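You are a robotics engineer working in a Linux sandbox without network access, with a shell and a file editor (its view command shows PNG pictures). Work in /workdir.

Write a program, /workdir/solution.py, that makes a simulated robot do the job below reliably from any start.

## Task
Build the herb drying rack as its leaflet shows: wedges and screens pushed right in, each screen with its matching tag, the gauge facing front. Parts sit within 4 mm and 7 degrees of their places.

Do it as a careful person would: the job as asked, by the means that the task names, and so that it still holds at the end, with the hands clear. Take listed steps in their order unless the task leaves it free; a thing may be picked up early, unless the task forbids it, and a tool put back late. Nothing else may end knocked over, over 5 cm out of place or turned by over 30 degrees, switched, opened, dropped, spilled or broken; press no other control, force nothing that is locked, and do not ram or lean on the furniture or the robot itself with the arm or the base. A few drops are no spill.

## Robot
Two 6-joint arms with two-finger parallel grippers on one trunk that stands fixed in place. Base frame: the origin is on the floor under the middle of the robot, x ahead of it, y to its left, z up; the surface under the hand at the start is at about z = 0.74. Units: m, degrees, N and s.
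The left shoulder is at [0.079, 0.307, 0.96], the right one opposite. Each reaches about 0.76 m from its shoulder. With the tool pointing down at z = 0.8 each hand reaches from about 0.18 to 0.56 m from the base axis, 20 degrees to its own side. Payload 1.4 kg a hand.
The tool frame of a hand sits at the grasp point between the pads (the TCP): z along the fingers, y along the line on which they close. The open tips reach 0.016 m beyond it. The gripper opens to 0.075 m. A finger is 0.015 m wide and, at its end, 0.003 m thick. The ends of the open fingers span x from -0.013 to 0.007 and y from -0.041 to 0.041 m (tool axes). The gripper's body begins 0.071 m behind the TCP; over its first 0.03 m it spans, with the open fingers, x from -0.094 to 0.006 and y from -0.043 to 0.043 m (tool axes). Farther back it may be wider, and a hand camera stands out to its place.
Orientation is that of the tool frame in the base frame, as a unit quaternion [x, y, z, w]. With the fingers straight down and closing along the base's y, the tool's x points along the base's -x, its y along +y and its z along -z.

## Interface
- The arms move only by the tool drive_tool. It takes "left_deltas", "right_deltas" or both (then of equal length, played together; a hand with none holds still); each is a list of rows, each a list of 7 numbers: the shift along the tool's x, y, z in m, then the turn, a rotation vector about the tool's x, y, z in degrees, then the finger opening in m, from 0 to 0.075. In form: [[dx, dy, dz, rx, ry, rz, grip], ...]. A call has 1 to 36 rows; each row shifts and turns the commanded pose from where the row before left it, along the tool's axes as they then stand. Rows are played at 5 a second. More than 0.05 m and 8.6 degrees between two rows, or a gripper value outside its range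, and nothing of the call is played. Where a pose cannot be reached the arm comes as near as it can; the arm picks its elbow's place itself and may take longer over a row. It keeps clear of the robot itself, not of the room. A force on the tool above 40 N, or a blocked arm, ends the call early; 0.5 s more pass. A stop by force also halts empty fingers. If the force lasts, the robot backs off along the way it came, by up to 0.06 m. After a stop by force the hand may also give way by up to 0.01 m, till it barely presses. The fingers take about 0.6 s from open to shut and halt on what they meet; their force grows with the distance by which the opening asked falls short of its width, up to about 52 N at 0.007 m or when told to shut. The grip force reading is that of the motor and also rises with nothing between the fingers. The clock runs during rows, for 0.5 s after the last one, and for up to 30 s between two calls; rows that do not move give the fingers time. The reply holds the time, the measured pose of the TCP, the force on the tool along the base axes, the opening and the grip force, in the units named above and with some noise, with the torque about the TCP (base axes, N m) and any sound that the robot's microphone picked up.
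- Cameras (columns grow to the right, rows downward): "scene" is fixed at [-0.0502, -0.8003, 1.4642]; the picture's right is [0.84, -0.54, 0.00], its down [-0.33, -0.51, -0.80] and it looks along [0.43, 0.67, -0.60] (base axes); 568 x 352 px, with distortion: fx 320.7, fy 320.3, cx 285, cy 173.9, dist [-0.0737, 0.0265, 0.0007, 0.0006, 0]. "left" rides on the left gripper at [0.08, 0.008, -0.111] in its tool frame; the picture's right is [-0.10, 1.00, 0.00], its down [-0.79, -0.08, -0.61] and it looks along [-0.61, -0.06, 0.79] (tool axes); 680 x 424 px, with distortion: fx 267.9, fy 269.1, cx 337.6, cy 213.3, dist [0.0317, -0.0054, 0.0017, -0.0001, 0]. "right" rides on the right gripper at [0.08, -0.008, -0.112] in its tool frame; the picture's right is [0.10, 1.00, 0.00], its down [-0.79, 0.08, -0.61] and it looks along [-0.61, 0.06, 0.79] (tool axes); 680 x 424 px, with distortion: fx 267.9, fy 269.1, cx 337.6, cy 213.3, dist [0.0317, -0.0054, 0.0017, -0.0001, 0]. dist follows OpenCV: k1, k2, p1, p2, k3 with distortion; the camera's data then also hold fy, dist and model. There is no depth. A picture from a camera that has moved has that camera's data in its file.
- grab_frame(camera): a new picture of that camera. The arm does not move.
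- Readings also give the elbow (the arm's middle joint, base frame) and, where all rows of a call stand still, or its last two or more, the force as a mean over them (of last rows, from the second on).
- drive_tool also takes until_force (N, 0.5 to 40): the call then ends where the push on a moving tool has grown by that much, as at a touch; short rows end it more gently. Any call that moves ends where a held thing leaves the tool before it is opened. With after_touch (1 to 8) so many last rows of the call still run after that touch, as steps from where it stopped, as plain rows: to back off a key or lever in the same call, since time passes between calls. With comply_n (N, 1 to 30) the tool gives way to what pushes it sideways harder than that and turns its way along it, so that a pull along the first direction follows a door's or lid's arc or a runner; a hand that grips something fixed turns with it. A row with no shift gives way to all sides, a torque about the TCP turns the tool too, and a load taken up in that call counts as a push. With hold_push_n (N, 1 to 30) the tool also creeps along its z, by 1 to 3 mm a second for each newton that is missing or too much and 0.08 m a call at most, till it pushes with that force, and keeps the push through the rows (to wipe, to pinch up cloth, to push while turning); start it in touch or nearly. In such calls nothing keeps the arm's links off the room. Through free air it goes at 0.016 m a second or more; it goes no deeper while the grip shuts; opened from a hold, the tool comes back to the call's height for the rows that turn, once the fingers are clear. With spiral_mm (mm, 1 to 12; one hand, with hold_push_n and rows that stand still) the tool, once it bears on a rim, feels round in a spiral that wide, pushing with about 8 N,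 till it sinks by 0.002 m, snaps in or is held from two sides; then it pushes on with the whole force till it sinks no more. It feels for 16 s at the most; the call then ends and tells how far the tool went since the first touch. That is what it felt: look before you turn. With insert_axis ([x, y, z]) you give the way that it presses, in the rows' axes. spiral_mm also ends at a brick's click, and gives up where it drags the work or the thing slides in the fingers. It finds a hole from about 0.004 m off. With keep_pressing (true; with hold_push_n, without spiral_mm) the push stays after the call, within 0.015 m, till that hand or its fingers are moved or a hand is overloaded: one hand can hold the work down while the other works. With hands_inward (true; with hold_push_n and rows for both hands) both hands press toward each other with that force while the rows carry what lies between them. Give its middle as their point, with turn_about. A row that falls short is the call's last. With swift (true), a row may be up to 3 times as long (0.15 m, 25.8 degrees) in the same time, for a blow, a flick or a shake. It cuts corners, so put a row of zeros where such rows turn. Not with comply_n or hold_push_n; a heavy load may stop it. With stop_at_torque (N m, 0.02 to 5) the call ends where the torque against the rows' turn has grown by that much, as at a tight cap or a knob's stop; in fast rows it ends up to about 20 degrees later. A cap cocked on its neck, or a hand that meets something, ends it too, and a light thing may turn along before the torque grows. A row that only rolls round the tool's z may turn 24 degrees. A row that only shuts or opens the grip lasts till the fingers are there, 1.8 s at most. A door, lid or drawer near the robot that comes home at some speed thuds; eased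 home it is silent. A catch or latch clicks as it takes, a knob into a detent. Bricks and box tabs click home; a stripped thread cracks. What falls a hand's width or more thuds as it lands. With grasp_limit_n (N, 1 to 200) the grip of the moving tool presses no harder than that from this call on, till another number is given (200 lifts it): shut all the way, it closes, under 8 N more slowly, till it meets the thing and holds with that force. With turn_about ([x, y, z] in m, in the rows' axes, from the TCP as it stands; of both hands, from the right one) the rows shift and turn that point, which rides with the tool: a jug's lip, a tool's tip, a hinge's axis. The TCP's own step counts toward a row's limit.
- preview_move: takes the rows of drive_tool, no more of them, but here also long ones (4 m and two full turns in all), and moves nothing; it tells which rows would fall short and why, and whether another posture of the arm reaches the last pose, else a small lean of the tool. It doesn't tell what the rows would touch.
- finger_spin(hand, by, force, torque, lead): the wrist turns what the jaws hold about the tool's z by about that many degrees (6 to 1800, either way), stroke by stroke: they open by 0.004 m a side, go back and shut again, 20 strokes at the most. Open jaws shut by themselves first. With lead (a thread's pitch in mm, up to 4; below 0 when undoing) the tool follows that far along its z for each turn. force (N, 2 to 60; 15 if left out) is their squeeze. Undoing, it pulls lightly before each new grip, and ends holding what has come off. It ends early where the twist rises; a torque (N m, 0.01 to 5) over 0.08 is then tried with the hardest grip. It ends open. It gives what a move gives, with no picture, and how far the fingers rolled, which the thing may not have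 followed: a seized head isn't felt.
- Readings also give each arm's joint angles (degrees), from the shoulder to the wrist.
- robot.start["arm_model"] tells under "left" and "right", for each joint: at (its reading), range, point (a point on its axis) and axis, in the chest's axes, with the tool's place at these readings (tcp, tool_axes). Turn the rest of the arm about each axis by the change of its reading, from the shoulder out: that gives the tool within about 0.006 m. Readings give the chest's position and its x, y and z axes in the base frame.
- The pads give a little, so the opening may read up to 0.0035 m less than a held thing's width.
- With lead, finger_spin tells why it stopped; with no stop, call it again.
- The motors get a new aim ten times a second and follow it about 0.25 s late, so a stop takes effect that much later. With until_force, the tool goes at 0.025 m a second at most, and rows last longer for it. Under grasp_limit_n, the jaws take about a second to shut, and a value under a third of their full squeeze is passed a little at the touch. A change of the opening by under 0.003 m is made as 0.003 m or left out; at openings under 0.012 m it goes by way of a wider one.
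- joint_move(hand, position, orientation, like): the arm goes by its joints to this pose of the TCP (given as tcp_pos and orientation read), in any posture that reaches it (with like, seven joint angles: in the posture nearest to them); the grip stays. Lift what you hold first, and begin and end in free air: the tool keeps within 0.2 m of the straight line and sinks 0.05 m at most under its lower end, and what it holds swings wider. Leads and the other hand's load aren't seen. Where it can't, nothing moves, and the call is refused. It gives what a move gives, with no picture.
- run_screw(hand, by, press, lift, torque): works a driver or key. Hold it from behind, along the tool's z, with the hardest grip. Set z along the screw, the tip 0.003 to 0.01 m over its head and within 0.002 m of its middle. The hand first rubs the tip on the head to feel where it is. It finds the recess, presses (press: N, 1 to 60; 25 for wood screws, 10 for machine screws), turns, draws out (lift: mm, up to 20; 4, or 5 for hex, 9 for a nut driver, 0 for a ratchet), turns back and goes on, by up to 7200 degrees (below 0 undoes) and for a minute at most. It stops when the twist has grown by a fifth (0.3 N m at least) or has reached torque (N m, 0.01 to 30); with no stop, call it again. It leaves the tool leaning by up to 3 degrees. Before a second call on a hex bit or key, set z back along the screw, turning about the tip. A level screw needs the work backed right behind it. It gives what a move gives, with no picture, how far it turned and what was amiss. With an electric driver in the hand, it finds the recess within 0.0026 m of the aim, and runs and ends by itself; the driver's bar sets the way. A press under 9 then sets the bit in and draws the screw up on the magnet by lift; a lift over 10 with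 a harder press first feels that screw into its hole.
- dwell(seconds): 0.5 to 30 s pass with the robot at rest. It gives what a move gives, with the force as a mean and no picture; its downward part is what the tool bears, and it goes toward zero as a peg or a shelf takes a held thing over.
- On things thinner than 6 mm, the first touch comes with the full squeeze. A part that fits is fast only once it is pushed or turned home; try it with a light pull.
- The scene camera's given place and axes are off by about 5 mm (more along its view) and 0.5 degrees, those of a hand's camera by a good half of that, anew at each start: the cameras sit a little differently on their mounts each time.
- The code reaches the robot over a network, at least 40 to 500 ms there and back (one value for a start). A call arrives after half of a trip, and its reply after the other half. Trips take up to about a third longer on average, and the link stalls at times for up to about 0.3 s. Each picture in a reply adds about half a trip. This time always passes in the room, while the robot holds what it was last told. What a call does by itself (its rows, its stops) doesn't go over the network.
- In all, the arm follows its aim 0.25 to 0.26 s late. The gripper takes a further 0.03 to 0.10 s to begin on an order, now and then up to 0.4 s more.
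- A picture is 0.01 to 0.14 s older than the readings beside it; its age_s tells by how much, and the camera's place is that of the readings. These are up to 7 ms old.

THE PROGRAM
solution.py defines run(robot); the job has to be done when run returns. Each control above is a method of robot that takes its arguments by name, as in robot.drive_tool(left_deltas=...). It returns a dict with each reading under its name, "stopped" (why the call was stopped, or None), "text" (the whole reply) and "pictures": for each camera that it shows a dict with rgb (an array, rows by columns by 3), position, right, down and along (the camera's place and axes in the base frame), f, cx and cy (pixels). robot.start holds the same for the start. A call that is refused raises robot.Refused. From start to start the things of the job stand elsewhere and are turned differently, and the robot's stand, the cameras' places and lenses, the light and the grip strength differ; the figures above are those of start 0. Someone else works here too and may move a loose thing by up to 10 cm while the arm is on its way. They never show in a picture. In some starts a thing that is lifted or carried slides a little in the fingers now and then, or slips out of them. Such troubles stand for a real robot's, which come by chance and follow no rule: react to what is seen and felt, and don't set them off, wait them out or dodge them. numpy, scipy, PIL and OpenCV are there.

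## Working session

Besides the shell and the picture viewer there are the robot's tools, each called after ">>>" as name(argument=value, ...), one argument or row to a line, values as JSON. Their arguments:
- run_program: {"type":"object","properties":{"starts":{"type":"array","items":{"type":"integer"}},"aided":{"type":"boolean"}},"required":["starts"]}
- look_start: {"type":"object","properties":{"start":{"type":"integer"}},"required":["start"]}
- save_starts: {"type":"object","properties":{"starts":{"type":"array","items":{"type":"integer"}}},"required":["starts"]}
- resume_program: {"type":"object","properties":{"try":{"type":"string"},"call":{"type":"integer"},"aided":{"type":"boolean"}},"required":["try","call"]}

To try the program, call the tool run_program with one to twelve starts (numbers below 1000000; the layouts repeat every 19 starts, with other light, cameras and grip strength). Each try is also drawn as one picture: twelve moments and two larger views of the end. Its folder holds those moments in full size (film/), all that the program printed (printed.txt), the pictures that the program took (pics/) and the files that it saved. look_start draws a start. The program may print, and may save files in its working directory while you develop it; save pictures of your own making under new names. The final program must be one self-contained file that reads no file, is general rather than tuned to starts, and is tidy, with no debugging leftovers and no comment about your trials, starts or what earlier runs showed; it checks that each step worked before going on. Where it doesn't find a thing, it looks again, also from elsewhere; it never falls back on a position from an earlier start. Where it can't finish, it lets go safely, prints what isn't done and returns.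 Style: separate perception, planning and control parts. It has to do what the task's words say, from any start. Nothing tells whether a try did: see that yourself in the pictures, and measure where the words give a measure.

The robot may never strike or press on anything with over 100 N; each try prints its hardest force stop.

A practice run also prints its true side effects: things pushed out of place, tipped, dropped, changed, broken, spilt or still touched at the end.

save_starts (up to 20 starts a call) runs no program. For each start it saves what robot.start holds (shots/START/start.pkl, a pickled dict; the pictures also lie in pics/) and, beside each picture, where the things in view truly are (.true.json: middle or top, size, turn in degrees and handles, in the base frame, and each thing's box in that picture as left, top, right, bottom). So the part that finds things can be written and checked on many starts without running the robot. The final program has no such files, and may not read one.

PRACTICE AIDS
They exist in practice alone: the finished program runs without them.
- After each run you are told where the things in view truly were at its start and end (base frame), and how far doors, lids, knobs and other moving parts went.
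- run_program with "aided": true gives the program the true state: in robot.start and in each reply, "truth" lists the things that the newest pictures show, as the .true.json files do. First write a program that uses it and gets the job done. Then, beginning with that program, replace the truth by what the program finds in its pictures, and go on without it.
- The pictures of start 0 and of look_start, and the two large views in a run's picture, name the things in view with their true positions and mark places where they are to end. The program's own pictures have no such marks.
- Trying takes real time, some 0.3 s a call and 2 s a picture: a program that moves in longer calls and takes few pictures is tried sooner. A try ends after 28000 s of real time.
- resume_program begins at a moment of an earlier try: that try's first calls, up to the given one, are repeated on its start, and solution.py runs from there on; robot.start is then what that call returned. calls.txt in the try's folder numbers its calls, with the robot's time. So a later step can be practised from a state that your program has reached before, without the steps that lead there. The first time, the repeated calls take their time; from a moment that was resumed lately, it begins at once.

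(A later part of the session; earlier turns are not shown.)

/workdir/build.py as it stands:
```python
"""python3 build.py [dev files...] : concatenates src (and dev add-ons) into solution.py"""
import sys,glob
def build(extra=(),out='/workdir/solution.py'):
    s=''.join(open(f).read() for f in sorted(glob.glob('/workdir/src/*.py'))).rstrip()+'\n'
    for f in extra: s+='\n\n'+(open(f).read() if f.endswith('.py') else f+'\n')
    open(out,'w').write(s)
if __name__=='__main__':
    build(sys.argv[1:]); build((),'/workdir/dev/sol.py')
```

```bash
cd /workdir; cat src/74_handle.py
```

```text
# ==================================================================================================
# Task: taking, carrying and fitting parts
# ==================================================================================================

FINGERTIPS = np.array([[0, 0, 10]]) * MM
NUDGED = spread((1.2, 1.2, 0.2), (0.2, 0.2, 1.5))
SET_DOWN = spread((2.5, 2.5, 0.2), (0.2, 0.2, 2))
SHAKEN = spread(0.2, 0.15)
SEEKING_FORCE, SEATING_FORCE = 0.8, 3.0     # newtons
SQUEEZES = (5, 8, 11, 15, 19, 24, 30, 38, NO_FORCE_LIMIT)
ENTERED = 3 * MM                            # a part that is this far past the mouth has found its way in
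AT_THE_END = 1.5 * MM
OFF_COURSE = 4.5 * MM


def grip_spread(part):
    return LIGHT_GRIP if part.shape.small else FRESH_GRIP


class Handler:
    """Moves single parts."""

    def __init__(self, scout):
        self.scout, self.rig, self.world = scout, scout.rig, scout.world

    def reach(self, part, transfer):
        """Brings the open fingers round a part."""
        arm, rig, opening = transfer.arm, self.rig, transfer.grip.width + SPARE_OPENING
        postures, in_part = arm.joints_for(transfer.source.tool_poses(transfer.grip)), invert(part.pose) @ transfer.source.pose
        rig.set_fingers(arm, min(rig.orders[arm].opening, opening))
        rig.travel(arm, postures[0], postures)
        rig.set_fingers(arm, opening)
        self.world.estimate.loosen(part, SHAKEN if part.parent else NUDGED, make_pose(part.centre))
        if part.parent is not None:
            self.scout.look(arm)
        elif not self.scout.still_lies(arm, part):
            self.world.lose(part)
            raise Setback(f"the {part.name} isn't where it was")
        tool = part.pose @ in_part @ transfer.grip.tool
        rig.settle(arm, tool @ make_pose(-0.8 * transfer.grip.approach * Z), FINGERTIPS, 1.8 * MM, tool[:3, 2])
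        rig.settle(arm, tool, FINGERTIPS, 1 * MM)

    def grasp(self, part, transfer):
        arm, grip = transfer.arm, transfer.grip
        self.reach(part, transfer)
        self.rig.shut_fingers(arm)
        if not self.holds(arm, grip):
            if part.parent is None and arm.opening < grip.width:
                self.world.lose(part)
            raise Setback(f"the fingers did not close on the {part.name}")
        error = pose_twist(invert(arm.pose @ PAD) @ part.pose @ grip.tool @ PAD) * (1, 0, 1, 0, 1, 0)
        self.world.estimate.reset(part, arm, PAD @ twist_pose(error) @ invert(grip.tool @ PAD), grip_spread(part), arm.pose @ PAD)
        part.grip = grip

    def take(self, part, transfer):
        self.grasp(part, transfer)
        self.rig.settle(transfer.arm, shifted(transfer.arm.pose, transfer.source.out), FINGERTIPS, 4 * MM)
        self.check_grip(part)

    @staticmethod
    def holds(arm, grip):
        return max(grip.width - 4 * MM, grip.width / 3) < arm.opening < grip.width + 2 * MM

    def check_grip(self, part):
        """Measures how a part sits in the fingers, in which it may have slid; returns whether that was plain to see."""
        if not self.holds(part.parent, part.grip):
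            raise Setback(f"the {part.name} is no longer in the hand")
        self.world.estimate.loosen(part, 0.5 * grip_spread(part), part.parent.pose @ PAD)
        return any(self.scout.sees(part.parent, part, TELLING_EXTENT) for _ in range(2))

    def check_way(self, part, station):
        if not workable(self.world, part, station):
            raise Setback(f"the {part.name} has shifted in the fingers")

    def carry(self, part, station):
        """Brings a held part to the free end of a station; returns the postures to be taken there."""
        self.check_way(part, station)
        postures = part.parent.joints_for(station.tool_poses(present_grip(part)[0]))
        self.rig.travel(part.parent, postures[-1], postures)
        return postures

    def observe(self, course, postures):
        """Has both hands' cameras look at a part's tips and at what they go into."""
        world, part, eyes = self.world, course.part, []
        seen = self.check_grip(part)
        other, tips = world.other_arm(part.parent), transform(part.pose, course.tips)
        for holder in course.holders:
            world.estimate.loosen(holder, SHAKEN, holder.pose)
        world.touch_rack()
        while len(eyes) < 3:
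            world.doubt_grip(part, seen and len(eyes) <= part.shape.small)
            question = np.vstack([point_rows(tips) @ world.estimate.relative_jacobian(part, holder) for holder in course.holders])
            worth = measuring_worth(world, {part, *course.holders, world.base}, question)
            self.scout.take_view({other: Space(world, other, other_joints=postures)}, tips.mean(0), (0.13, 0.22), worth, shunned=eyes)
            if self.scout.sees(other, part):
                return
            eyes.append(other.camera.pose[:3, 3])
        if not seen:
            raise Setback(f"the {part.name} isn't seen in the hand")

    def remaining(self, course):
        """How far a part still has to go; where it may have moved its seat, that takes a look."""
        if course.yielding:
            self.world.touch_rack()
            self.scout.look(self.world.other_arm(course.part.parent))
            if course.astray() > OFF_COURSE and course.part.seat is None:
                self.hover(course)
                raise Setback(f"the {course.part.name} has missed its seat")
        return course.remaining()

    def seek(self, course, aside):
        """Tries to get a part's tips into the mouth of its seat, aiming a little aside."""
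        arm, rig, push = course.part.parent, self.rig, course.push(SEEKING_FORCE)
        aside = aside - (aside @ course.way) * course.way
        for distance, tolerance in ((HOVER, 2 * MM), (2.5 * MM, 0.8 * MM)):
            rig.settle(arm, shifted(course.tool(course.mouth + distance), aside), course.held_tips(), tolerance, course.way)
        for radius in (0, 2.5 * MM, 5 * MM):
            inside = shifted(course.tool(course.mouth - ENTERED), aside + course.give() * course.way)
            if radius:
                rig.stir(arm, inside, push, radius)
            else:
                rig.glide(arm, inside, push, step=1.5 * MM, rows=6)
            if self.remaining(course) < course.mouth - ENTERED:
                return True
        return False

    def hover(self, course):
        """Takes a part straight along its way to where it is just clear of its seat."""
        arm, distance = course.part.parent, course.remaining()
        out = (course.pose(course.mouth + HOVER) - course.pose(distance))[:3, 3]
        self.rig.settle(arm, shifted(arm.pose, out), course.held_tips(), 3 * MM)

    def enter(self, course, postures):
        part = course.part
        for doubt in np.array([0, 0.5, 1]) * MM:
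            self.observe(course, postures)
            self.check_way(part, course.station)
            if self.seek(course, self.world.rng.normal(0, doubt, 3)):
                return
            self.hover(course)
        raise Setback(f"the {part.name} does not go in")

    def advance(self, course):
        """Takes a part that has entered as near to the end of its course as it will go."""
        arm, rig, force = course.part.parent, self.rig, SEEKING_FORCE
        while force < SEATING_FORCE + 3 and course.remaining() > AT_THE_END:
            before, push = course.remaining(), course.push(min(force, SEATING_FORCE))
            distance = max(before - 25 * MM, 0.0)
            rig.glide(arm, course.tool(distance), push, step=3 * MM, rows=3)
            if self.remaining(course) > distance + max(AT_THE_END, (before - distance) / 2):
                force += 1
                rig.stir(arm, course.tool(max(course.remaining() - 5 * MM, 0.0)), push, 3 * MM)
        if not course.short:
            rig.glide(arm, course.tool(0.0), course.push(SEATING_FORCE), rows=4)

    def withdraw(self, arm, opening, distance):
        self.rig.set_fingers(arm, opening)
        self.rig.glide(arm, arm.pose @ make_pose(-distance * Z))
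        self.world.touch_rack()

    def leave_in_seat(self, course):
        part, arm, short = course.part, course.part.parent, course.short + course.remaining()
        self.rig.relax(arm)
        assume_seated(self.world, part, course.seat, max(short, 0.0), 1 * MM)
        self.withdraw(arm, arm.opening + SPARE_OPENING, part.grip.approach)
        self.scout.look(arm)

    def insert(self, part, station):
        postures = self.carry(part, station)
        course = Course(self.world, part, station)
        if part.kind.slack:
            self.observe(course, postures)
            self.hover(course)
        self.enter(course, postures)
        self.advance(course)
        if course.remaining() > course.mouth / 3:
            self.hover(course)
            raise Setback(f"the {part.name} is stuck on its way in")
        self.leave_in_seat(course)

    def set_down(self, part, station):
        arm, rig = part.parent, self.rig
        self.carry(part, station)
        self.check_grip(part)
        corners = transform(part.value, part.shape.corners)
        rig.settle(arm, shifted(station.pose, 3 * MM * Z) @ invert(part.value), corners, 1 * MM)
        rig.glide(arm, station.pose @ invert(part.value), (corners.mean(0), -SEEKING_FORCE * Z), rows=4)
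        rig.relax(arm)
        self.world.estimate.reset(part, None, shifted(station.pose, (part.pose - station.pose)[:3, 3] * (1, 1, 0)), SET_DOWN)
        self.withdraw(arm, arm.opening + SPARE_OPENING, part.grip.approach)
        if not self.scout.sees(arm, part):
            self.world.lose(part)

    def hand_over(self, part, onward):
        giver, approach = part.parent, onward.source.approach(part.grip)
        self.carry(part, onward.source)
        if not self.check_grip(part) and not part.shape.small:
            self.scout.find_in_hand(part)
            if gap_between(part.pose, onward.source.pose)[0] > HANDS_APART:
                raise Setback(f"the {part.name} has shifted in the fingers")
        self.grasp(part, replace(onward, source=replace(onward.source, pose=part.pose)))
        self.rig.relax(giver)
        self.withdraw(giver, giver.opening + SPARE_OPENING, approach)
        self.check_grip(part)

    def move(self, part, transfer):
        """Makes a transfer, and those after it, till the part is let go."""
        if not part.held:
            self.take(part, transfer)
        while transfer.target.in_air:
            transfer = transfer.onward
            self.hand_over(part, transfer)
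        (self.insert if transfer.target.seat else self.set_down)(part, transfer.target)

    def shove(self, arm, stroke):
        """Makes a stroke with shut fingers, whose tips keep lightly to the ground."""
        rig, postures = self.rig, arm.joints_for(stroke)
        rig.set_fingers(arm, 0.0)
        rig.travel(arm, postures[0], postures)
        self.scout.look(arm)
        rig.settle(arm, stroke[1], FINGERTIPS, 1.5 * MM)
        for tool in stroke[1:-1]:
            rig.glide(arm, tool, (FINGERTIPS[0], -SEATING_FORCE * Z), step=3 * MM, rows=3)
        rig.glide(arm, stroke[-1])

    def push_home(self, part, transfer):
        self.grasp(part, transfer)
        self.scout.look(transfer.arm)
        course = Course(self.world, part, transfer.target)
        self.rig.glide(transfer.arm, course.tool(max(course.remaining(), 0.0)), rows=3)
        self.advance(course)
        self.leave_in_seat(course)

    def squeeze_home(self, part, transfer):
        """Closes the fingers on a wedge's head and the tenon that it goes through, and keeps the rack
        upright by them.  The force rises slowly, as a sudden one tips the wedge and jams it."""
        arm, rig = transfer.arm, self.rig
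        self.reach(part, transfer)
        for force in SQUEEZES:
            rig.shut_fingers(arm, force)
            short = max(arm.opening - WEDGED_WIDTH, 0.0)
            assume_seated(self.world, part, part.seat, short, 1 * MM + short / 4)
            upright = transfer.target.pose @ make_pose(-short / 2 * part.kind.way) @ transfer.grip.tool
            rig.glide(arm, upright, (FINGERTIPS[0], -SEEKING_FORCE * Z))
        rig.shut_fingers(arm, SQUEEZES[1])
        rig.settle(arm, upright, FINGERTIPS, 1 * MM)
        rig.relax(arm)
        self.withdraw(arm, transfer.grip.width, transfer.grip.approach)
```

```bash
cd /workdir; python3 build.py; python3 dev/lint.py; wc -l solution.py; grep -n "truth\|pickle\|open(\|inject\|DEBUG" solution.py | head; cp solution.py dev/plain_v2.py
```

```text
unused ['run']
attrs {'dwell', 'vertices', 'Refused', 'start', 'joint_move', 'equations', 'stop', 'CELL', 'drive_tool', 'grab_frame'}
lines 3417 longest 142
3417 solution.py
```

>>> run_program(
  starts=[300,301,302,303,304,305,306,307,308,309,310,311],
)

```text
start 300: the program ran to its end; ended at 1679 s after 648 calls; force stops 0; side effects: dr key0 on the floor; picture: runs/055_start300/film.png
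truly, at the start (base frame, m): side frame middle [0.494, 0.367, 0.872], turned -90.0 degrees; side frame middle [0.493, 0.315, 0.872], turned 90.0 degrees; top bar middle [0.357, -0.456, 0.76], turned -82.0 degrees; wedge key middle [0.198, -0.336, 0.747], turned 74.0 degrees; wedge key middle [0.264, -0.427, 0.764], turned 171.0 degrees; humidity gauge middle [0.48, -0.419, 0.788], turned -90.0 degrees; nettle screen middle [0.323, -0.228, 0.76], turned -90.0 degrees; nettle tag middle [0.288, 0.311, 0.771], turned -90.0 degrees; calendula screen middle [0.485, 0.181, 0.76], turned -90.0 degrees; calendula tag middle [0.289, 0.373, 0.771], turned -90.0 degrees; lavender screen middle [0.325, 0.182, 0.76], turned -90.0 degrees; lavender tag middle [0.358, 0.311, 0.771], turned -90.0 degrees; chamomile screen middle [0.483, -0.229, 0.76], turned -90.0 degrees; chamomile tag middle [0.359, 0.373, 0.771], turned -90.0 degrees; teal work board middle [0.402, -0.023, 0.757], turned -90.0 degrees; rack base middle [0.477, -0.024, 0.765], turned -90.0 degrees
truly, at the end (base frame, m): side frame middle [0.477, 0.046, 0.876], turned -90.0 degrees; side frame middle [0.476, -0.094, 0.876], turned 90.0 degrees; top bar middle [0.476, -0.024, 0.964], turned 90.0 degrees; wedge key middle [0.476, -0.097, 0.985], turned 90.0 degrees; humidity gauge middle [0.48, -0.419, 0.788], turned -90.0 degrees; nettle screen middle [0.323, -0.228, 0.76], turned -90.0 degrees; nettle tag middle [0.288, 0.311, 0.771], turned -90.0 degrees; calendula screen middle [0.485, 0.181, 0.76], turned -90.0 degrees; calendula tag middle [0.289, 0.373, 0.771], turned -90.0 degrees; lavender screen middle [0.325, 0.182, 0.76], turned -90.0 degrees; lavender tag middle [0.358, 0.311, 0.771], turned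 -90.0 degrees; chamomile screen middle [0.483, -0.229, 0.76], turned -90.0 degrees; chamomile tag middle [0.359, 0.373, 0.771], turned -90.0 degrees; teal work board middle [0.402, -0.023, 0.757], turned -90.0 degrees; rack base middle [0.477, -0.024, 0.765], turned -90.0 degrees
Setback: no way was found to handle the wedge
Setback: no way was found to handle the wedge
Setback: the wedge was not found
Setback: the wedge was not found
Setback: the wedge was not found
Setback: the wedge was not found
Setback: the wedge was not found
Not done, or not seen to be right: left wedge, nettle screen, nettle tag, calendula screen, calendula tag, lavender screen, lavender tag, chamomile screen, chamomile tag, gauge

start 301: the program ran to its end; ended at 1837 s after 794 calls; force stops 0; side effects: none; picture: runs/055_start301/film.png
truly, at the start (base frame, m): side frame middle [0.448, 0.349, 0.872], turned -84.0 degrees; side frame middle [0.453, 0.297, 0.872], turned 96.0 degrees; top bar middle [0.483, -0.372, 0.76], turned 6.0 degrees; wedge key middle [0.454, -0.453, 0.764], turned 48.0 degrees; wedge key middle [0.405, -0.438, 0.764], turned 126.0 degrees; humidity gauge middle [0.519, -0.434, 0.788], turned -84.0 degrees; nettle screen middle [0.332, -0.267, 0.76], turned -179.0 degrees; nettle tag middle [0.25, 0.271, 0.771], turned -84.0 degrees; calendula screen middle [0.459, 0.163, 0.76], turned -84.0 degrees; calendula tag middle [0.243, 0.333, 0.771], turned -84.0 degrees; lavender screen middle [0.3, 0.147, 0.76], turned -84.0 degrees; lavender tag middle [0.319, 0.278, 0.771], turned -84.0 degrees; chamomile screen middle [0.507, -0.235, 0.76], turned 1.0 degrees; chamomile tag middle [0.313, 0.34, 0.771], turned -84.0 degrees; teal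 work board middle [0.399, -0.049, 0.757], turned -84.0 degrees; rack base middle [0.473, -0.041, 0.765], turned -84.0 degrees
truly, at the end (base frame, m): side frame middle [0.467, 0.028, 0.876], turned -84.0 degrees; side frame middle [0.481, -0.111, 0.876], turned 96.0 degrees; top bar middle [0.474, -0.041, 0.964], turned 96.0 degrees; wedge key middle [0.466, 0.03, 0.985], turned -84.0 degrees; wedge key middle [0.482, -0.113, 0.985], turned 96.0 degrees; humidity gauge middle [0.474, -0.041, 0.99], turned -83.0 degrees; nettle screen middle [0.457, -0.042, 0.808], turned -84.0 degrees; nettle tag middle [0.404, -0.003, 0.819], turned -84.0 degrees; calendula screen middle [0.456, -0.041, 0.846], turned -84.0 degrees; calendula tag middle [0.404, -0.002, 0.857], turned -84.0 degrees; lavender screen middle [0.457, -0.044, 0.884], turned -84.0 degrees; lavender tag middle [0.404, -0.005, 0.895], turned -85.0 degrees; chamomile screen middle [0.457, -0.044, 0.922], turned -84.0 degrees; chamomile tag middle [0.405, -0.005, 0.933], turned -83.0 degrees; teal work board middle [0.399, -0.049, 0.757], turned -84.0 degrees; rack base middle [0.474, -0.041, 0.765], turned -84.0 degrees
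Setback: there is no free way for the left arm
Setback: the calendula tag isn't where it was
Setback: the chamomile tag isn't where it was
The rack is built.

start 302: the program ran to its end; ended at 1579 s after 705 calls; force stops 0; side effects: none; picture: runs/055_start302/film.png
truly, at the start (base frame, m): side frame middle [0.618, 0.338, 0.872], turned -97.0 degrees; side frame middle [0.612, 0.286, 0.872], turned 83.0 degrees; top bar middle [0.496, -0.374, 0.76], turned -7.0 degrees; wedge key middle [0.451, -0.437, 0.764], turned -66.0 degrees; wedge key middle [0.592, -0.456, 0.764], turned -161.0 degrees; humidity gauge middle [0.52, -0.474, 0.783], turned -147.0 degrees; nettle screen middle [0.383, -0.235, 0.76], turned -97.0 degrees; nettle tag middle [0.408, 0.305, 0.771], turned -97.0 degrees; calendula screen middle [0.607, 0.161, 0.76], turned -12.0 degrees; calendula tag middle [0.415, 0.367, 0.771], turned -97.0 degrees; lavender screen middle [0.408, 0.144, 0.76], turned -168.0 degrees; lavender tag middle [0.478, 0.297, 0.771], turned -97.0 degrees; chamomile screen middle [0.542, -0.253, 0.76], turned -97.0 degrees; chamomile tag middle [0.485, 0.359, 0.771], turned -97.0 degrees; teal work board middle [0.484, -0.04, 0.757], turned -97.0 degrees; rack base middle [0.559, -0.049, 0.765], turned -97.0 degrees
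truly, at the end (base frame, m): side frame middle [0.567, 0.021, 0.876], turned -96.0 degrees; side frame middle [0.551, -0.118, 0.876], turned 84.0 degrees; top bar middle [0.559, -0.049, 0.964], turned 83.0 degrees; wedge key middle [0.551, -0.12, 0.985], turned 84.0 degrees; wedge key middle [0.567, 0.023, 0.985], turned -98.0 degrees; humidity gauge middle [0.559, -0.049, 0.99], turned -97.0 degrees; nettle screen middle [0.541, -0.047, 0.808], turned -97.0 degrees; nettle tag middle [0.499, 0.002, 0.819], turned -97.0 degrees; calendula screen middle [0.542, -0.045, 0.846], turned -96.0 degrees; calendula tag middle [0.499, 0.004, 0.857], turned -96.0 degrees; lavender screen middle [0.542, -0.046, 0.884], turned -97.0 degrees; lavender tag middle [0.5, 0.003, 0.895], turned -97.0 degrees; chamomile screen middle [0.542, -0.048, 0.922], turned -97.0 degrees; chamomile tag middle [0.499, 0.002, 0.933], turned -96.0 degrees; teal work board middle [0.484, -0.04, 0.757], turned -97.0 degrees; rack base middle [0.559, -0.049, 0.765], turned -97.0 degrees
The rack is built.

start 303: the program ran to its end; ended at 1993 s after 862 calls; force stops 0; side effects: none; picture: runs/055_start303/film.png
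truly, at the start (base frame, m): side frame middle [0.541, 0.381, 0.872], turned -96.0 degrees; side frame middle [0.536, 0.329, 0.872], turned 84.0 degrees; top bar middle [0.432, -0.333, 0.76], turned -6.0 degrees; wedge key middle [0.29, -0.062, 0.764], turned 56.0 degrees; wedge key middle [0.248, -0.352, 0.764], turned 122.0 degrees; humidity gauge middle [0.455, -0.401, 0.788], turned -96.0 degrees; nettle screen middle [0.317, -0.196, 0.76], turned -96.0 degrees; nettle tag middle [0.332, 0.344, 0.771], turned -96.0 degrees; calendula screen middle [0.516, 0.196, 0.76], turned -96.0 degrees; calendula tag middle [0.338, 0.405, 0.771], turned -96.0 degrees; lavender screen middle [0.356, 0.212, 0.76], turned -96.0 degrees; lavender tag middle [0.402, 0.337, 0.771], turned -96.0 degrees; chamomile screen middle [0.476, -0.212, 0.76], turned -96.0 degrees; chamomile tag middle [0.408, 0.399, 0.771], turned -96.0 degrees; teal work board middle [0.414, 0.0, 0.757], turned -96.0 degrees; rack base middle [0.489, -0.007, 0.765], turned -96.0 degrees
truly, at the end (base frame, m): side frame middle [0.496, 0.062, 0.876], turned -96.0 degrees; side frame middle [0.483, -0.077, 0.876], turned 84.0 degrees; top bar middle [0.489, -0.007, 0.964], turned 85.0 degrees; wedge key middle [0.482, -0.079, 0.985], turned 84.0 degrees; wedge key middle [0.496, 0.065, 0.985], turned -96.0 degrees; humidity gauge middle [0.489, -0.007, 0.99], turned -95.0 degrees; nettle screen middle [0.472, -0.005, 0.808], turned -96.0 degrees; nettle tag middle [0.429, 0.043, 0.819], turned -96.0 degrees; calendula screen middle [0.472, -0.006, 0.846], turned -96.0 degrees; calendula tag middle [0.428, 0.043, 0.857], turned -95.0 degrees; lavender screen middle [0.472, -0.006, 0.884], turned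 -96.0 degrees; lavender tag middle [0.429, 0.042, 0.895], turned -95.0 degrees; chamomile screen middle [0.472, -0.006, 0.922], turned -96.0 degrees; chamomile tag middle [0.428, 0.043, 0.933], turned -96.0 degrees; rack base middle [0.489, -0.007, 0.765], turned -96.0 degrees; teal work board middle [0.414, 0.0, 0.757], turned -96.0 degrees
Setback: the left arm was stopped: out of reach
Setback: the left arm was stopped: out of reach
The rack is built.

start 304: the program ran to its end; ended at 1873 s after 834 calls; force stops 0; side effects: none; picture: runs/055_start304/film.png
truly, at the start (base frame, m): side frame middle [0.575, 0.26, 0.872], turned -95.0 degrees; side frame middle [0.57, 0.208, 0.872], turned 85.0 degrees; top bar middle [0.474, -0.455, 0.76], turned -5.0 degrees; wedge key middle [0.4, -0.573, 0.752], turned 117.0 degrees; wedge key middle [0.257, -0.479, 0.764], turned 27.0 degrees; humidity gauge middle [0.498, -0.523, 0.788], turned -95.0 degrees; nettle screen middle [0.357, -0.32, 0.76], turned -95.0 degrees; nettle tag middle [0.366, 0.22, 0.771], turned -95.0 degrees; calendula screen middle [0.551, 0.075, 0.76], turned -95.0 degrees; calendula tag middle [0.371, 0.282, 0.771], turned -95.0 degrees; lavender screen middle [0.392, 0.089, 0.76], turned -95.0 degrees; lavender tag middle [0.435, 0.214, 0.771], turned -95.0 degrees; chamomile screen middle [0.516, -0.334, 0.76], turned -95.0 degrees; chamomile tag middle [0.441, 0.276, 0.771], turned -95.0 degrees; teal work board middle [0.452, -0.122, 0.757], turned -95.0 degrees; rack base middle [0.527, -0.129, 0.765], turned -95.0 degrees
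truly, at the end (base frame, m): side frame middle [0.533, -0.059, 0.876], turned -95.0 degrees; side frame middle [0.521, -0.199, 0.876], turned 85.0 degrees; top bar middle [0.527, -0.129, 0.964], turned 86.0 degrees; wedge key middle [0.533, -0.057, 0.985], turned -95.0 degrees; wedge key middle [0.521, -0.2, 0.985], turned 86.0 degrees; humidity gauge middle [0.528, -0.128, 0.99], turned -94.0 degrees; nettle screen middle [0.51, -0.127, 0.808], turned -95.0 degrees; nettle tag middle [0.466, -0.079, 0.819], turned -96.0 degrees; calendula screen middle [0.509, -0.127, 0.846], turned -95.0 degrees; calendula tag middle [0.464, -0.08, 0.857], turned -96.0 degrees; lavender screen middle [0.51, -0.129, 0.884], turned -95.0 degrees; lavender tag middle [0.465, -0.08, 0.895], turned -95.0 degrees; chamomile screen middle [0.51, -0.128, 0.922], turned -95.0 degrees; chamomile tag middle [0.466, -0.08, 0.933], turned -94.0 degrees; teal work board middle [0.452, -0.122, 0.757], turned -95.0 degrees; rack base middle [0.527, -0.129, 0.765], turned -95.0 degrees
Setback: the right hand doesn't get to its place
The rack is built.

start 305: the program ran to its end; ended at 1769 s after 717 calls; force stops 0; side effects: none; picture: runs/055_start305/film.png
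truly, at the start (base frame, m): side frame middle [0.495, 0.283, 0.872], turned -90.0 degrees; side frame middle [0.496, 0.231, 0.872], turned 90.0 degrees; top bar middle [0.398, -0.528, 0.76], turned 117.0 degrees; wedge key middle [0.217, -0.454, 0.747], turned -32.0 degrees; wedge key middle [0.279, -0.533, 0.764], turned 67.0 degrees; humidity gauge middle [0.486, -0.503, 0.788], turned -90.0 degrees; nettle screen middle [0.328, -0.313, 0.76], turned -90.0 degrees; nettle tag middle [0.291, 0.226, 0.771], turned -90.0 degrees; calendula screen middle [0.488, 0.097, 0.76], turned -90.0 degrees; calendula tag middle [0.29, 0.288, 0.771], turned -90.0 degrees; lavender screen middle [0.328, 0.097, 0.76], turned -90.0 degrees; lavender tag middle [0.361, 0.226, 0.771], turned -90.0 degrees; chamomile screen middle [0.488, -0.313, 0.76], turned -90.0 degrees; chamomile tag middle [0.36, 0.288, 0.771], turned -90.0 degrees; teal work board middle [0.406, -0.108, 0.757], turned -90.0 degrees; rack base middle [0.481, -0.108, 0.765], turned -90.0 degrees
truly, at the end (base frame, m): side frame middle [0.481, -0.038, 0.876], turned -90.0 degrees; side frame middle [0.481, -0.178, 0.876], turned 90.0 degrees; top bar middle [0.481, -0.109, 0.964], turned -90.0 degrees; wedge key middle [0.481, -0.036, 0.985], turned -90.0 degrees; wedge key middle [0.482, -0.18, 0.985], turned 90.0 degrees; humidity gauge middle [0.481, -0.109, 0.99], turned -88.0 degrees; nettle screen middle [0.464, -0.108, 0.808], turned -90.0 degrees; calendula screen middle [0.464, -0.108, 0.846], turned -90.0 degrees; calendula tag middle [0.416, -0.065, 0.857], turned -90.0 degrees; lavender screen middle [0.464, -0.11, 0.884], turned -89.0 degrees; lavender tag middle [0.415, -0.066, 0.895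], turned -90.0 degrees; chamomile screen middle [0.464, -0.107, 0.922], turned -90.0 degrees; chamomile tag middle [0.416, -0.063, 0.933], turned -90.0 degrees; teal work board middle [0.406, -0.108, 0.757], turned -90.0 degrees; rack base middle [0.481, -0.108, 0.765], turned -90.0 degrees; herb drying rack leaflet middle [0.744, -0.098, 0.873], turned -98.0 degrees
Setback: the lavender tag has shifted in the fingers
The rack is built.

start 306: the program ran to its end; ended at 1751 s after 795 calls; force stops 0; side effects: none; picture: runs/055_start306/film.png
truly, at the start (base frame, m): side frame middle [0.488, 0.34, 0.872], turned -85.0 degrees; side frame middle [0.493, 0.288, 0.872], turned 95.0 degrees; top bar middle [0.516, -0.381, 0.76], turned 5.0 degrees; wedge key middle [0.296, -0.387, 0.764], turned 51.0 degrees; wedge key middle [0.402, -0.463, 0.764], turned 6.0 degrees; humidity gauge middle [0.552, -0.443, 0.788], turned -85.0 degrees; nettle screen middle [0.377, -0.269, 0.76], turned -85.0 degrees; nettle tag middle [0.289, 0.264, 0.771], turned -85.0 degrees; calendula screen middle [0.498, 0.154, 0.76], turned -85.0 degrees; calendula tag middle [0.283, 0.326, 0.771], turned -85.0 degrees; lavender screen middle [0.338, 0.139, 0.76], turned -85.0 degrees; lavender tag middle [0.359, 0.271, 0.771], turned -85.0 degrees; chamomile screen middle [0.536, -0.254, 0.76], turned -85.0 degrees; chamomile tag middle [0.353, 0.333, 0.771], turned -85.0 degrees; teal work board middle [0.435, -0.058, 0.757], turned -85.0 degrees; rack base middle [0.51, -0.05, 0.765], turned -85.0 degrees
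truly, at the end (base frame, m): side frame middle [0.504, 0.019, 0.876], turned -85.0 degrees; side frame middle [0.517, -0.12, 0.876], turned 95.0 degrees; top bar middle [0.51, -0.05, 0.964], turned -85.0 degrees; wedge key middle [0.503, 0.022, 0.985], turned -85.0 degrees; wedge key middle [0.517, -0.122, 0.984], turned 95.0 degrees; humidity gauge middle [0.51, -0.05, 0.99], turned -84.0 degrees; nettle screen middle [0.492, -0.053, 0.808], turned -85.0 degrees; nettle tag middle [0.44, -0.013, 0.819], turned -86.0 degrees; calendula screen middle [0.493, -0.054, 0.846], turned -85.0 degrees; calendula tag middle [0.44, -0.014, 0.857], turned -85.0 degrees; lavender screen middle [0.493, -0.05, 0.884], turned -85.0 degrees; lavender tag middle [0.441, -0.01, 0.895], turned -85.0 degrees; chamomile screen middle [0.492, -0.05, 0.922], turned -85.0 degrees; chamomile tag middle [0.44, -0.01, 0.933], turned -85.0 degrees; teal work board middle [0.435, -0.057, 0.757], turned -85.0 degrees; rack base middle [0.51, -0.05, 0.765], turned -85.0 degrees
Setback: the right arm was stopped: out of reach
Setback: the right arm was stopped: out of reach
The rack is built.

start 307: the program ran to its end; ended at 1799 s after 849 calls; force stops 0; side effects: none; picture: runs/055_start307/film.png
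truly, at the start (base frame, m): side frame middle [0.584, 0.355, 0.872], turned -90.0 degrees; side frame middle [0.584, 0.303, 0.872], turned 90.0 degrees; top bar middle [0.546, -0.366, 0.76], turned 0.0 degrees; wedge key middle [0.474, -0.067, 0.764], turned 81.0 degrees; wedge key middle [0.474, -0.452, 0.764], turned 31.0 degrees; humidity gauge middle [0.577, -0.431, 0.788], turned -90.0 degrees; nettle screen middle [0.419, -0.184, 0.76], turned -1.0 degrees; nettle tag middle [0.379, 0.298, 0.771], turned -90.0 degrees; calendula screen middle [0.577, 0.169, 0.76], turned -90.0 degrees; calendula tag middle [0.379, 0.36, 0.771], turned -90.0 degrees; lavender screen middle [0.417, 0.169, 0.76], turned -90.0 degrees; lavender tag middle [0.449, 0.298, 0.771], turned -90.0 degrees; chamomile screen middle [0.578, -0.241, 0.76], turned -90.0 degrees; chamomile tag middle [0.449, 0.36, 0.771], turned -90.0 degrees; teal work board middle [0.495, -0.036, 0.757], turned -90.0 degrees; rack base middle [0.57, -0.036, 0.765], turned -90.0 degrees
truly, at the end (base frame, m): side frame middle [0.571, 0.035, 0.876], turned -90.0 degrees; side frame middle [0.57, -0.106, 0.876], turned 90.0 degrees; top bar middle [0.57, -0.036, 0.964], turned 90.0 degrees; wedge key middle [0.57, 0.036, 0.985], turned -90.0 degrees; wedge key middle [0.57, -0.109, 0.985], turned 90.0 degrees; humidity gauge middle [0.571, -0.035, 0.99], turned -90.0 degrees; nettle screen middle [0.553, -0.037, 0.808], turned -90.0 degrees; nettle tag middle [0.505, 0.007, 0.819], turned -90.0 degrees; calendula screen middle [0.553, -0.036, 0.846], turned -90.0 degrees; calendula tag middle [0.505, 0.009, 0.857], turned -90.0 degrees; lavender screen middle [0.553, -0.034, 0.884], turned -90.0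 degrees; lavender tag middle [0.505, 0.01, 0.895], turned -89.0 degrees; chamomile screen middle [0.553, -0.035, 0.922], turned -90.0 degrees; chamomile tag middle [0.505, 0.009, 0.933], turned -90.0 degrees; teal work board middle [0.495, -0.036, 0.757], turned -90.0 degrees; rack base middle [0.57, -0.036, 0.765], turned -90.0 degrees
The rack is built.

start 308: the program ran to its end; ended at 2431 s after 975 calls; force stops 0; side effects: none; picture: runs/055_start308/film.png
truly, at the start (base frame, m): side frame middle [0.575, 0.399, 0.872], turned -92.0 degrees; side frame middle [0.573, 0.347, 0.872], turned 88.0 degrees; top bar middle [0.359, -0.396, 0.76], turned -172.0 degrees; wedge key middle [0.338, -0.034, 0.764], turned 64.0 degrees; wedge key middle [0.578, -0.452, 0.747], turned 8.0 degrees; humidity gauge middle [0.542, -0.3, 0.783], turned -14.0 degrees; nettle screen middle [0.386, -0.19, 0.76], turned -92.0 degrees; nettle tag middle [0.368, 0.35, 0.771], turned -92.0 degrees; calendula screen middle [0.561, 0.214, 0.76], turned -92.0 degrees; calendula tag middle [0.37, 0.412, 0.771], turned -92.0 degrees; lavender screen middle [0.384, 0.212, 0.76], turned -119.0 degrees; lavender tag middle [0.438, 0.347, 0.771], turned -92.0 degrees; chamomile screen middle [0.546, -0.196, 0.76], turned -92.0 degrees; chamomile tag middle [0.44, 0.409, 0.771], turned -92.0 degrees; plantain salve tin middle [0.373, -0.616, 0.749], turned -92.0 degrees; wrapped soap middle [0.532, -0.651, 0.749], turned -8.0 degrees
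truly, at the end (base frame, m): side frame middle [0.549, 0.079, 0.876], turned -92.0 degrees; side frame middle [0.544, -0.061, 0.876], turned 88.0 degrees; top bar middle [0.546, 0.009, 0.964], turned -92.0 degrees; wedge key middle [0.543, -0.062, 0.985], turned 89.0 degrees; wedge key middle [0.549, 0.081, 0.985], turned -92.0 degrees; humidity gauge middle [0.546, 0.01, 0.99], turned -91.0 degrees; nettle screen middle [0.529, 0.009, 0.808], turned -92.0 degrees; nettle tag middle [0.483, 0.055, 0.819], turned -91.0 degrees; calendula screen middle [0.529, 0.009, 0.846], turned -92.0 degrees; calendula tag middle [0.483, 0.054, 0.857], turned -92.0 degrees; lavender screen middle [0.529, 0.01, 0.884], turned -92.0 degrees; lavender tag middle [0.483, 0.056, 0.895], turned -91.0 degrees; chamomile screen middle [0.529, 0.009, 0.922], turned -92.0 degrees; chamomile tag middle [0.483, 0.055, 0.933], turned -91.0 degrees; teal work board middle [0.471, 0.012, 0.757], turned -92.0 degrees; rack base middle [0.546, 0.009, 0.765], turned -92.0 degrees
Setback: no way was found to handle the wedge
Setback: no way was found to handle the wedge
Setback: no way was found to handle the wedge
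Setback: no way was found to handle the wedge
Setback: no way was found to handle the wedge
Setback: the nettle tag has shifted in the fingers
Setback: the left arm was stopped: out of reach
The rack is built.

start 309: the program ran to its end; ended at 1745 s after 845 calls; force stops 0; side effects: none; picture: runs/055_start309/film.png
truly, at the start (base frame, m): side frame middle [0.612, 0.294, 0.872], turned -92.0 degrees; side frame middle [0.61, 0.242, 0.872], turned 88.0 degrees; top bar middle [0.544, -0.425, 0.76], turned -2.0 degrees; wedge key middle [0.337, -0.438, 0.764], turned 148.0 degrees; wedge key middle [0.382, -0.556, 0.747], turned 165.0 degrees; humidity gauge middle [0.571, -0.491, 0.788], turned -92.0 degrees; nettle screen middle [0.421, -0.295, 0.76], turned -92.0 degrees; nettle tag middle [0.405, 0.245, 0.771], turned -92.0 degrees; calendula screen middle [0.597, 0.109, 0.76], turned -92.0 degrees; calendula tag middle [0.408, 0.307, 0.771], turned -92.0 degrees; lavender screen middle [0.437, 0.115, 0.76], turned -92.0 degrees; lavender tag middle [0.475, 0.243, 0.771], turned -92.0 degrees; chamomile screen middle [0.581, -0.301, 0.76], turned -92.0 degrees; plantain salve tin middle [0.407, -0.72, 0.749], turned -92.0 degrees
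truly, at the end (base frame, m): side frame middle [0.585, -0.026, 0.876], turned -92.0 degrees; side frame middle [0.579, -0.166, 0.876], turned 87.0 degrees; top bar middle [0.583, -0.097, 0.964], turned 88.0 degrees; wedge key middle [0.579, -0.169, 0.985], turned 88.0 degrees; wedge key middle [0.585, -0.026, 0.985], turned -94.0 degrees; humidity gauge middle [0.582, -0.096, 0.99], turned -93.0 degrees; nettle screen middle [0.565, -0.095, 0.808], turned -93.0 degrees; nettle tag middle [0.519, -0.049, 0.819], turned -92.0 degrees; calendula screen middle [0.564, -0.096, 0.846], turned -93.0 degrees; calendula tag middle [0.519, -0.05, 0.857], turned -92.0 degrees; lavender screen middle [0.565, -0.095, 0.884], turned -93.0 degrees; lavender tag middle [0.519, -0.049, 0.895], turned -92.0 degrees; chamomile screen middle [0.564, -0.097, 0.922], turned -93.0 degrees; chamomile tag middle [0.519, -0.05, 0.933], turned -92.0 degrees
The rack is built.

start 310: the program ran to its end; ended at 2013 s after 802 calls; force stops 0; side effects: none; picture: runs/055_start310/film.png
truly, at the start (base frame, m): side frame middle [0.525, 0.359, 0.872], turned -90.0 degrees; side frame middle [0.525, 0.307, 0.872], turned 90.0 degrees; top bar middle [0.488, -0.362, 0.76], turned 0.0 degrees; wedge key middle [0.282, -0.051, 0.764], turned -177.0 degrees; wedge key middle [0.363, -0.459, 0.764], turned -5.0 degrees; humidity gauge middle [0.518, -0.427, 0.788], turned -90.0 degrees; nettle screen middle [0.36, -0.238, 0.76], turned -90.0 degrees; nettle tag middle [0.32, 0.301, 0.771], turned -90.0 degrees; calendula screen middle [0.518, 0.173, 0.76], turned -90.0 degrees; calendula tag middle [0.32, 0.363, 0.771], turned -90.0 degrees; lavender screen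 middle [0.358, 0.172, 0.76], turned -90.0 degrees; lavender tag middle [0.39, 0.301, 0.771], turned -90.0 degrees; chamomile screen middle [0.52, -0.237, 0.76], turned -90.0 degrees; chamomile tag middle [0.39, 0.363, 0.771], turned -90.0 degrees; teal work board middle [0.437, -0.032, 0.757], turned -90.0 degrees; plantain salve tin middle [0.365, -0.663, 0.749], turned -90.0 degrees
truly, at the end (base frame, m): side frame middle [0.512, 0.038, 0.876], turned -90.0 degrees; side frame middle [0.513, -0.102, 0.876], turned 90.0 degrees; top bar middle [0.512, -0.032, 0.964], turned 90.0 degrees; wedge key middle [0.511, 0.04, 0.985], turned -90.0 degrees; wedge key middle [0.513, -0.104, 0.984], turned 90.0 degrees; humidity gauge middle [0.512, -0.032, 0.99], turned -91.0 degrees; nettle screen middle [0.495, -0.031, 0.808], turned -90.0 degrees; calendula screen middle [0.494, -0.033, 0.846], turned -89.0 degrees; calendula tag middle [0.446, 0.011, 0.857], turned -89.0 degrees; lavender screen middle [0.495, -0.033, 0.884], turned -90.0 degrees; lavender tag middle [0.446, 0.011, 0.895], turned -90.0 degrees; chamomile screen middle [0.495, -0.034, 0.922], turned -90.0 degrees; chamomile tag middle [0.447, 0.011, 0.933], turned -89.0 degrees; teal work board middle [0.437, -0.032, 0.757], turned -90.0 degrees; rack base middle [0.512, -0.032, 0.765], turned -90.0 degrees
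The rack is built.

start 311: the program ran to its end; ended at 1580 s after 768 calls; force stops 0; side effects: none; picture: runs/055_start311/film.png
truly, at the start (base frame, m): side frame middle [0.522, 0.252, 0.872], turned -91.0 degrees; side frame middle [0.522, 0.2, 0.872], turned 89.0 degrees; top bar middle [0.475, -0.469, 0.76], turned -1.0 degrees; wedge key middle [0.332, -0.211, 0.764], turned 18.0 degrees; wedge key middle [0.541, -0.531, 0.764], turned -153.0 degrees; humidity gauge middle [0.334, -0.581, 0.758], turned -13.0 degrees; nettle screen middle [0.335, -0.342, 0.76], turned -165.0 degrees; nettle tag middle [0.317, 0.197, 0.771], turned -91.0 degrees; calendula screen middle [0.513, 0.066, 0.76], turned -91.0 degrees; calendula tag middle [0.317, 0.259, 0.771], turned -91.0 degrees; lavender screen middle [0.353, 0.068, 0.76], turned -91.0 degrees; lavender tag middle [0.387, 0.196, 0.771], turned -91.0 degrees; chamomile screen middle [0.508, -0.344, 0.76], turned -91.0 degrees; chamomile tag middle [0.387, 0.258, 0.771], turned -91.0 degrees; teal work board middle [0.428, -0.138, 0.757], turned -91.0 degrees; rack base middle [0.503, -0.139, 0.765], turned -91.0 degrees
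truly, at the end (base frame, m): side frame middle [0.505, -0.069, 0.876], turned -91.0 degrees; side frame middle [0.503, -0.209, 0.876], turned 89.0 degrees; top bar middle [0.504, -0.138, 0.964], turned 90.0 degrees; wedge key middle [0.503, -0.21, 0.985], turned 89.0 degrees; wedge key middle [0.504, -0.067, 0.985], turned -91.0 degrees; humidity gauge middle [0.503, -0.138, 0.99], turned -91.0 degrees; nettle screen middle [0.486, -0.138, 0.808], turned -91.0 degrees; calendula screen middle [0.487, -0.139, 0.846], turned -91.0 degrees; calendula tag middle [0.439, -0.095, 0.857], turned -91.0 degrees; lavender screen middle [0.487, -0.139, 0.884], turned -90.0 degrees; lavender tag middle [0.438, -0.095, 0.895], turned -91.0 degrees; chamomile screen middle [0.487, -0.141, 0.922], turned -91.0 degrees; chamomile tag middle [0.438, -0.097, 0.933], turned -93.0 degrees; teal work board middle [0.428, -0.138, 0.757], turned -91.0 degrees; rack base middle [0.503, -0.139, 0.765], turned -91.0 degrees
The rack is built.
```

```bash
cd /workdir; ls runs/055_start300 runs/055_start300/film; ls runs/055_start300/pics | wc -l; cat dev/fin.py | head -50; cat dev/mp.py
```

```text
runs/055_start300:
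calls.txt
film
film.png
pics
printed.txt
solution.py

runs/055_start300/film:
00_0s.png
01_55s.png
02_94s.png
03_169s.png
04_250s.png
05_402s.png
06_555s.png
07_812s.png
08_962s.png
09_1186s.png
10_1393s.png
11_1679s.png
488
import sys,glob,re,numpy as np
for d in sorted(glob.glob('/workdir/runs/%s_start*'%sys.argv[1])):
    last={}
    for l in open(d+'/log.txt'):
        m=re.search(r'SEATED (.*) off \((.*)\|(.*)\) nominal \((.*)\|(.*)\)',l)
        if m: last[m[1]]=[np.array(m[i].split(),float) for i in (2,3,4,5)]
    print(d.split('_')[-1],' '.join('%s:%.1f,%.1f,%.1f/%.0f'%(k[:3]+k.split()[-1][0],*v[2],np.abs(v[3]).max()) for k,v in last.items() if np.linalg.norm(v[2])>float(sys.argv[2]) or np.abs(v[3]).max()>3.5))
"""mp.py cols scale RUN_start n n ... : plain pictures -> v/a.png"""
import sys,cv2,glob,numpy as np
cols,sc=int(sys.argv[1]),float(sys.argv[2]); ims=[]
for n in sys.argv[4:]:
    f=glob.glob('/workdir/runs/%s/pics/%03d_*.png'%(sys.argv[3].replace('_','_start'),int(n)))[0]
    im=cv2.resize(cv2.imread(f),None,fx=sc,fy=sc,interpolation=cv2.INTER_AREA); cv2.putText(im,f.split('/')[-1][:-4],(4,16),0,.5,(0,255,255),1); ims.append(im)
while len(ims)%cols: ims.append(ims[0]*0)
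cv2.imwrite('/workdir/v/a.png',np.vstack([np.hstack(ims[i:i+cols]) for i in range(0,len(ims),cols)]))
```

View /workdir/runs/055_start300/film.png

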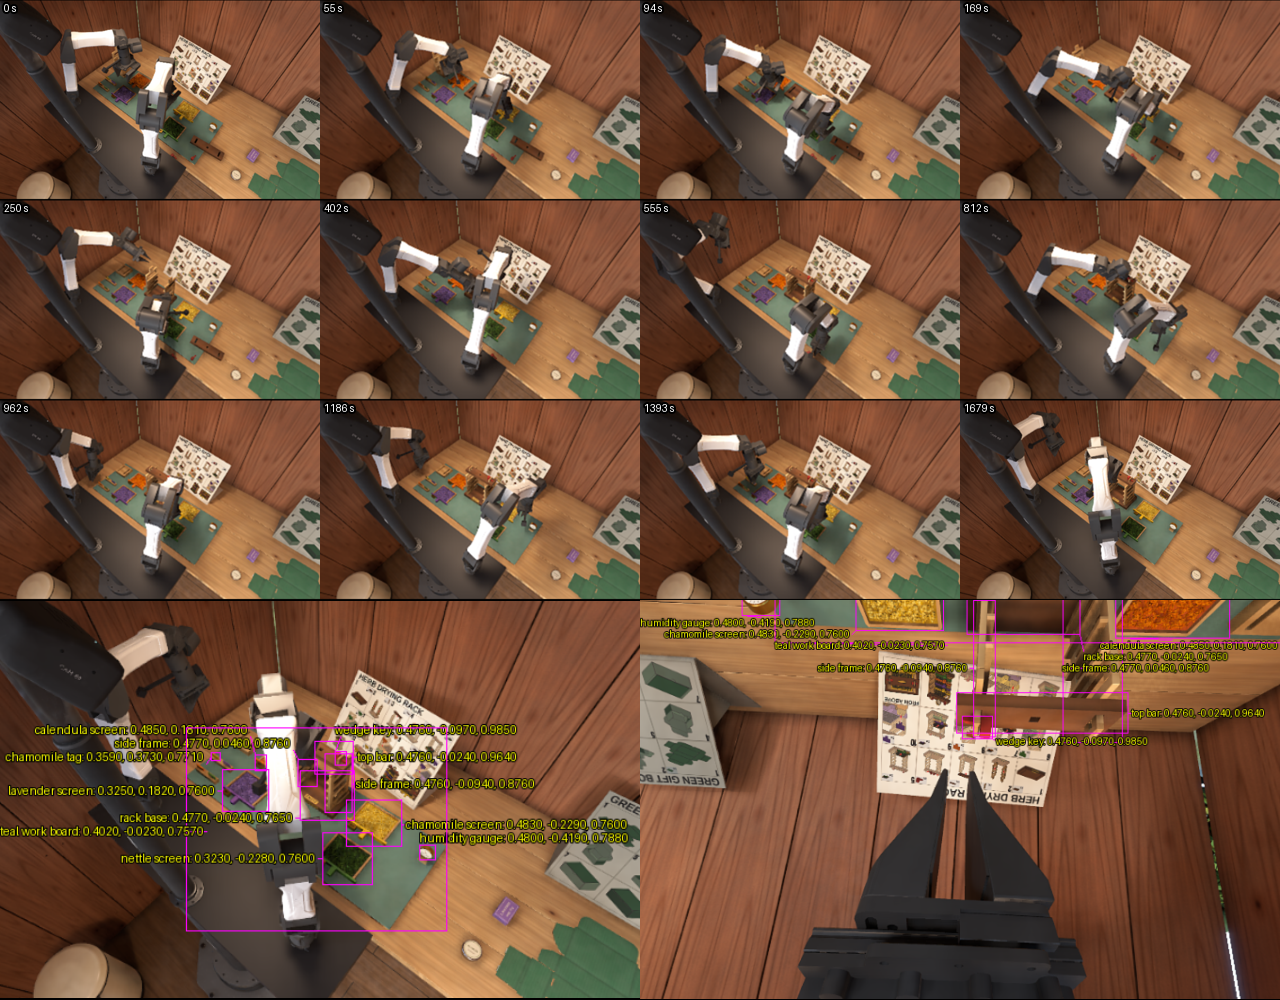

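```bash
cd /workdir; grep -n "def plan_shove" -B25 -A50 src/52_grips.py; grep -n -i "table" src/*.py | head -40
```

```text
391-    """A station at which a held part can be let go: a resting place, or else one as low as may be."""
392-    resting = sorted(resting_stations(world, part), key=lambda station: station.cost)
393-    raised = (replace(station, pose=shifted(station.pose, height * Z)) for height in LETTING_GO_HEIGHTS for station in resting)
394-    return next((station for station in raised if workable(world, part, station)), None)
395-
396-
397-def shoving_strokes(world, part, count=3000):
398-    """Ways in which shut fingers could push a lying part along, as five poses of the tool from free air
399-    to free air; those first that leave it with the most room."""
400-    rng, shape, ground = world.rng, part.shape, Ground(world, part, part.centre[2])
401-    points, middle = transform(part.pose, shape.probes), place_of(part.pose, shape.mass_centre)
402-    ways = turn(Z, rng.uniform(-np.pi, np.pi, count))[:, :3, 0]
403-    shifts, back = ways * rng.uniform(*SHOVE_LENGTHS, (count, 1)), make_pose(-APPROACH * Z)
404-    behind = (*middle[:2], points[:, 2].min() + 1.5 * MM) - ways * (((middle - points) @ ways.T).max(0)[:, None] + SPARE_OPENING)
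405-    tools = aimed_tool(0 * Z, *rng.uniform((-90, -10, -100), (90, 55, 100), (count, 3)).T * DEG)
406-    tips = transform(tools, both_fingers(finger_corners(FINGER_SECTIONS[:1]), 0.0))
407-    starts = shifted(tools, behind - np.column_stack([tips.mean(1)[:, :2], tips.min(1)[:, 2]]))
408-    ends = shifted(starts, shifts)
409-    poses = np.stack([starts @ back, starts, shifted(starts, shifts / 2), ends, shifted(ends @ back, -SPARE_OPENING * ways)], 1)
410-    around = middle + shifts[:, None] + rng.normal(0, 20 * MM + shape.radius, (200, 3))
411-    crowding = np.sqrt(np.abs(ground.under(around))).mean(1) + 0.1 * length(middle + shifts)
412-    free = np.all([(ground.under(points + share * shifts[:, None]) < points[:, 2] + 2 * MM).all(1) for share in (0.3, 0.6, 1)], 0)
413-    return poses[free][np.argsort(crowding[free])]
414-
415-
416:def plan_shove(world, part):
417-    """An arm and a stroke for it that gives a lying part more room, or None."""
418-    spaces = {arm: [Space(world, arm, moved, NO_POSTURES) for moved in ({}, {part: None})] for arm in world.arms}
419-    for strokes, arm in itertools.product(batches(shoving_strokes(world, part)), world.arms):
420-        for stroke, joints in zip(strokes, arm.joints_for(strokes) if len(strokes) else ()):
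421-            if joint_room(joints).min() > LEAST_ROOM and all(
422-                    space.clearance(rows, 0.0).min() > LEAST_GAP for space, rows in zip(spaces[arm], (joints[:2], joints[2:]))):
423-                return arm, stroke
424-    return None
425-
426-
427-class Course:
428-    """The straight way of a held part to a station at its seat, by the estimate as it stands.
429-    Distances are counted back from the station."""
430-
431-    def __init__(self, world, part, station):
432-        self.world, self.part, self.station, self.seat, kind = world, part, station, station.seat, part.kind
433-        self.holders = world.holders_of(self.seat)
434-        self.short, self.mouth = station.short, kind.depth - station.short
435-        self.tips = np.array(kind.tips) * MM
436-
437-    @property
438-    def way(self):
439-        return seat_pose(self.world, self.seat)[:3, :3] @ self.part.kind.way
440-
441-    def pose(self, distance):
442-        return seat_pose(self.world, self.seat) @ make_pose(self.part.kind.offset(distance + self.short)) @ self.station.attitude
443-
444-    def tool(self, distance):
445-        return self.pose(distance) @ invert(self.part.value)
446-
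447-    @property
448-    def sideways(self):
449-        return abs(self.way[1]) > 0.7
450-
451-    @property
452-    def yielding(self):
453-        """Whether the seat is easily moved by what goes into it."""
454-        return self.sideways or any(holder.kind.slides for holder in self.seat.holders)
455-
456-    def give(self):
457-        """How far the seat may still sway away from a push."""
458-        return max(LARGEST_SWAY - sway_at(self.world, self.seat) @ self.way, 0.0) * self.sideways
459-
460-    def held_tips(self):
461-        return transform(self.part.value, self.tips)
462-
463-    def push(self, force):
464-        return self.held_tips().mean(0), force * self.way
465-
466-    def remaining(self):
src/20_shapes.py:171:        """A few edge and face samples, each with a table of the directions that it is seen from."""
src/46_find.py:5:TABLE_LEVEL = -BOARD_THICKNESS * MM
src/46_find.py:20:        self.heights = np.full(((WORK_AREA[1] + 0.15 - self.origin) / self.CELL).astype(int), TABLE_LEVEL, np.float32)
src/50_space.py:13:# The surroundings, with a margin for how they vary: in the board's frame the table, the wall on the
src/50_space.py:15:TABLE = np.array([block((-260, 900), 3000, (-200, -BOARD_THICKNESS))[0], block(3000, (570, 900), 3000)[0],
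src/50_space.py:108:        self.solids, self.stand = Solids([(np.eye(4), TABLE), *placed, LEAFLET]), Solids([(world.robot.pose, STAND)])
src/52_grips.py:94:    floor: float = TABLE_LEVEL
```

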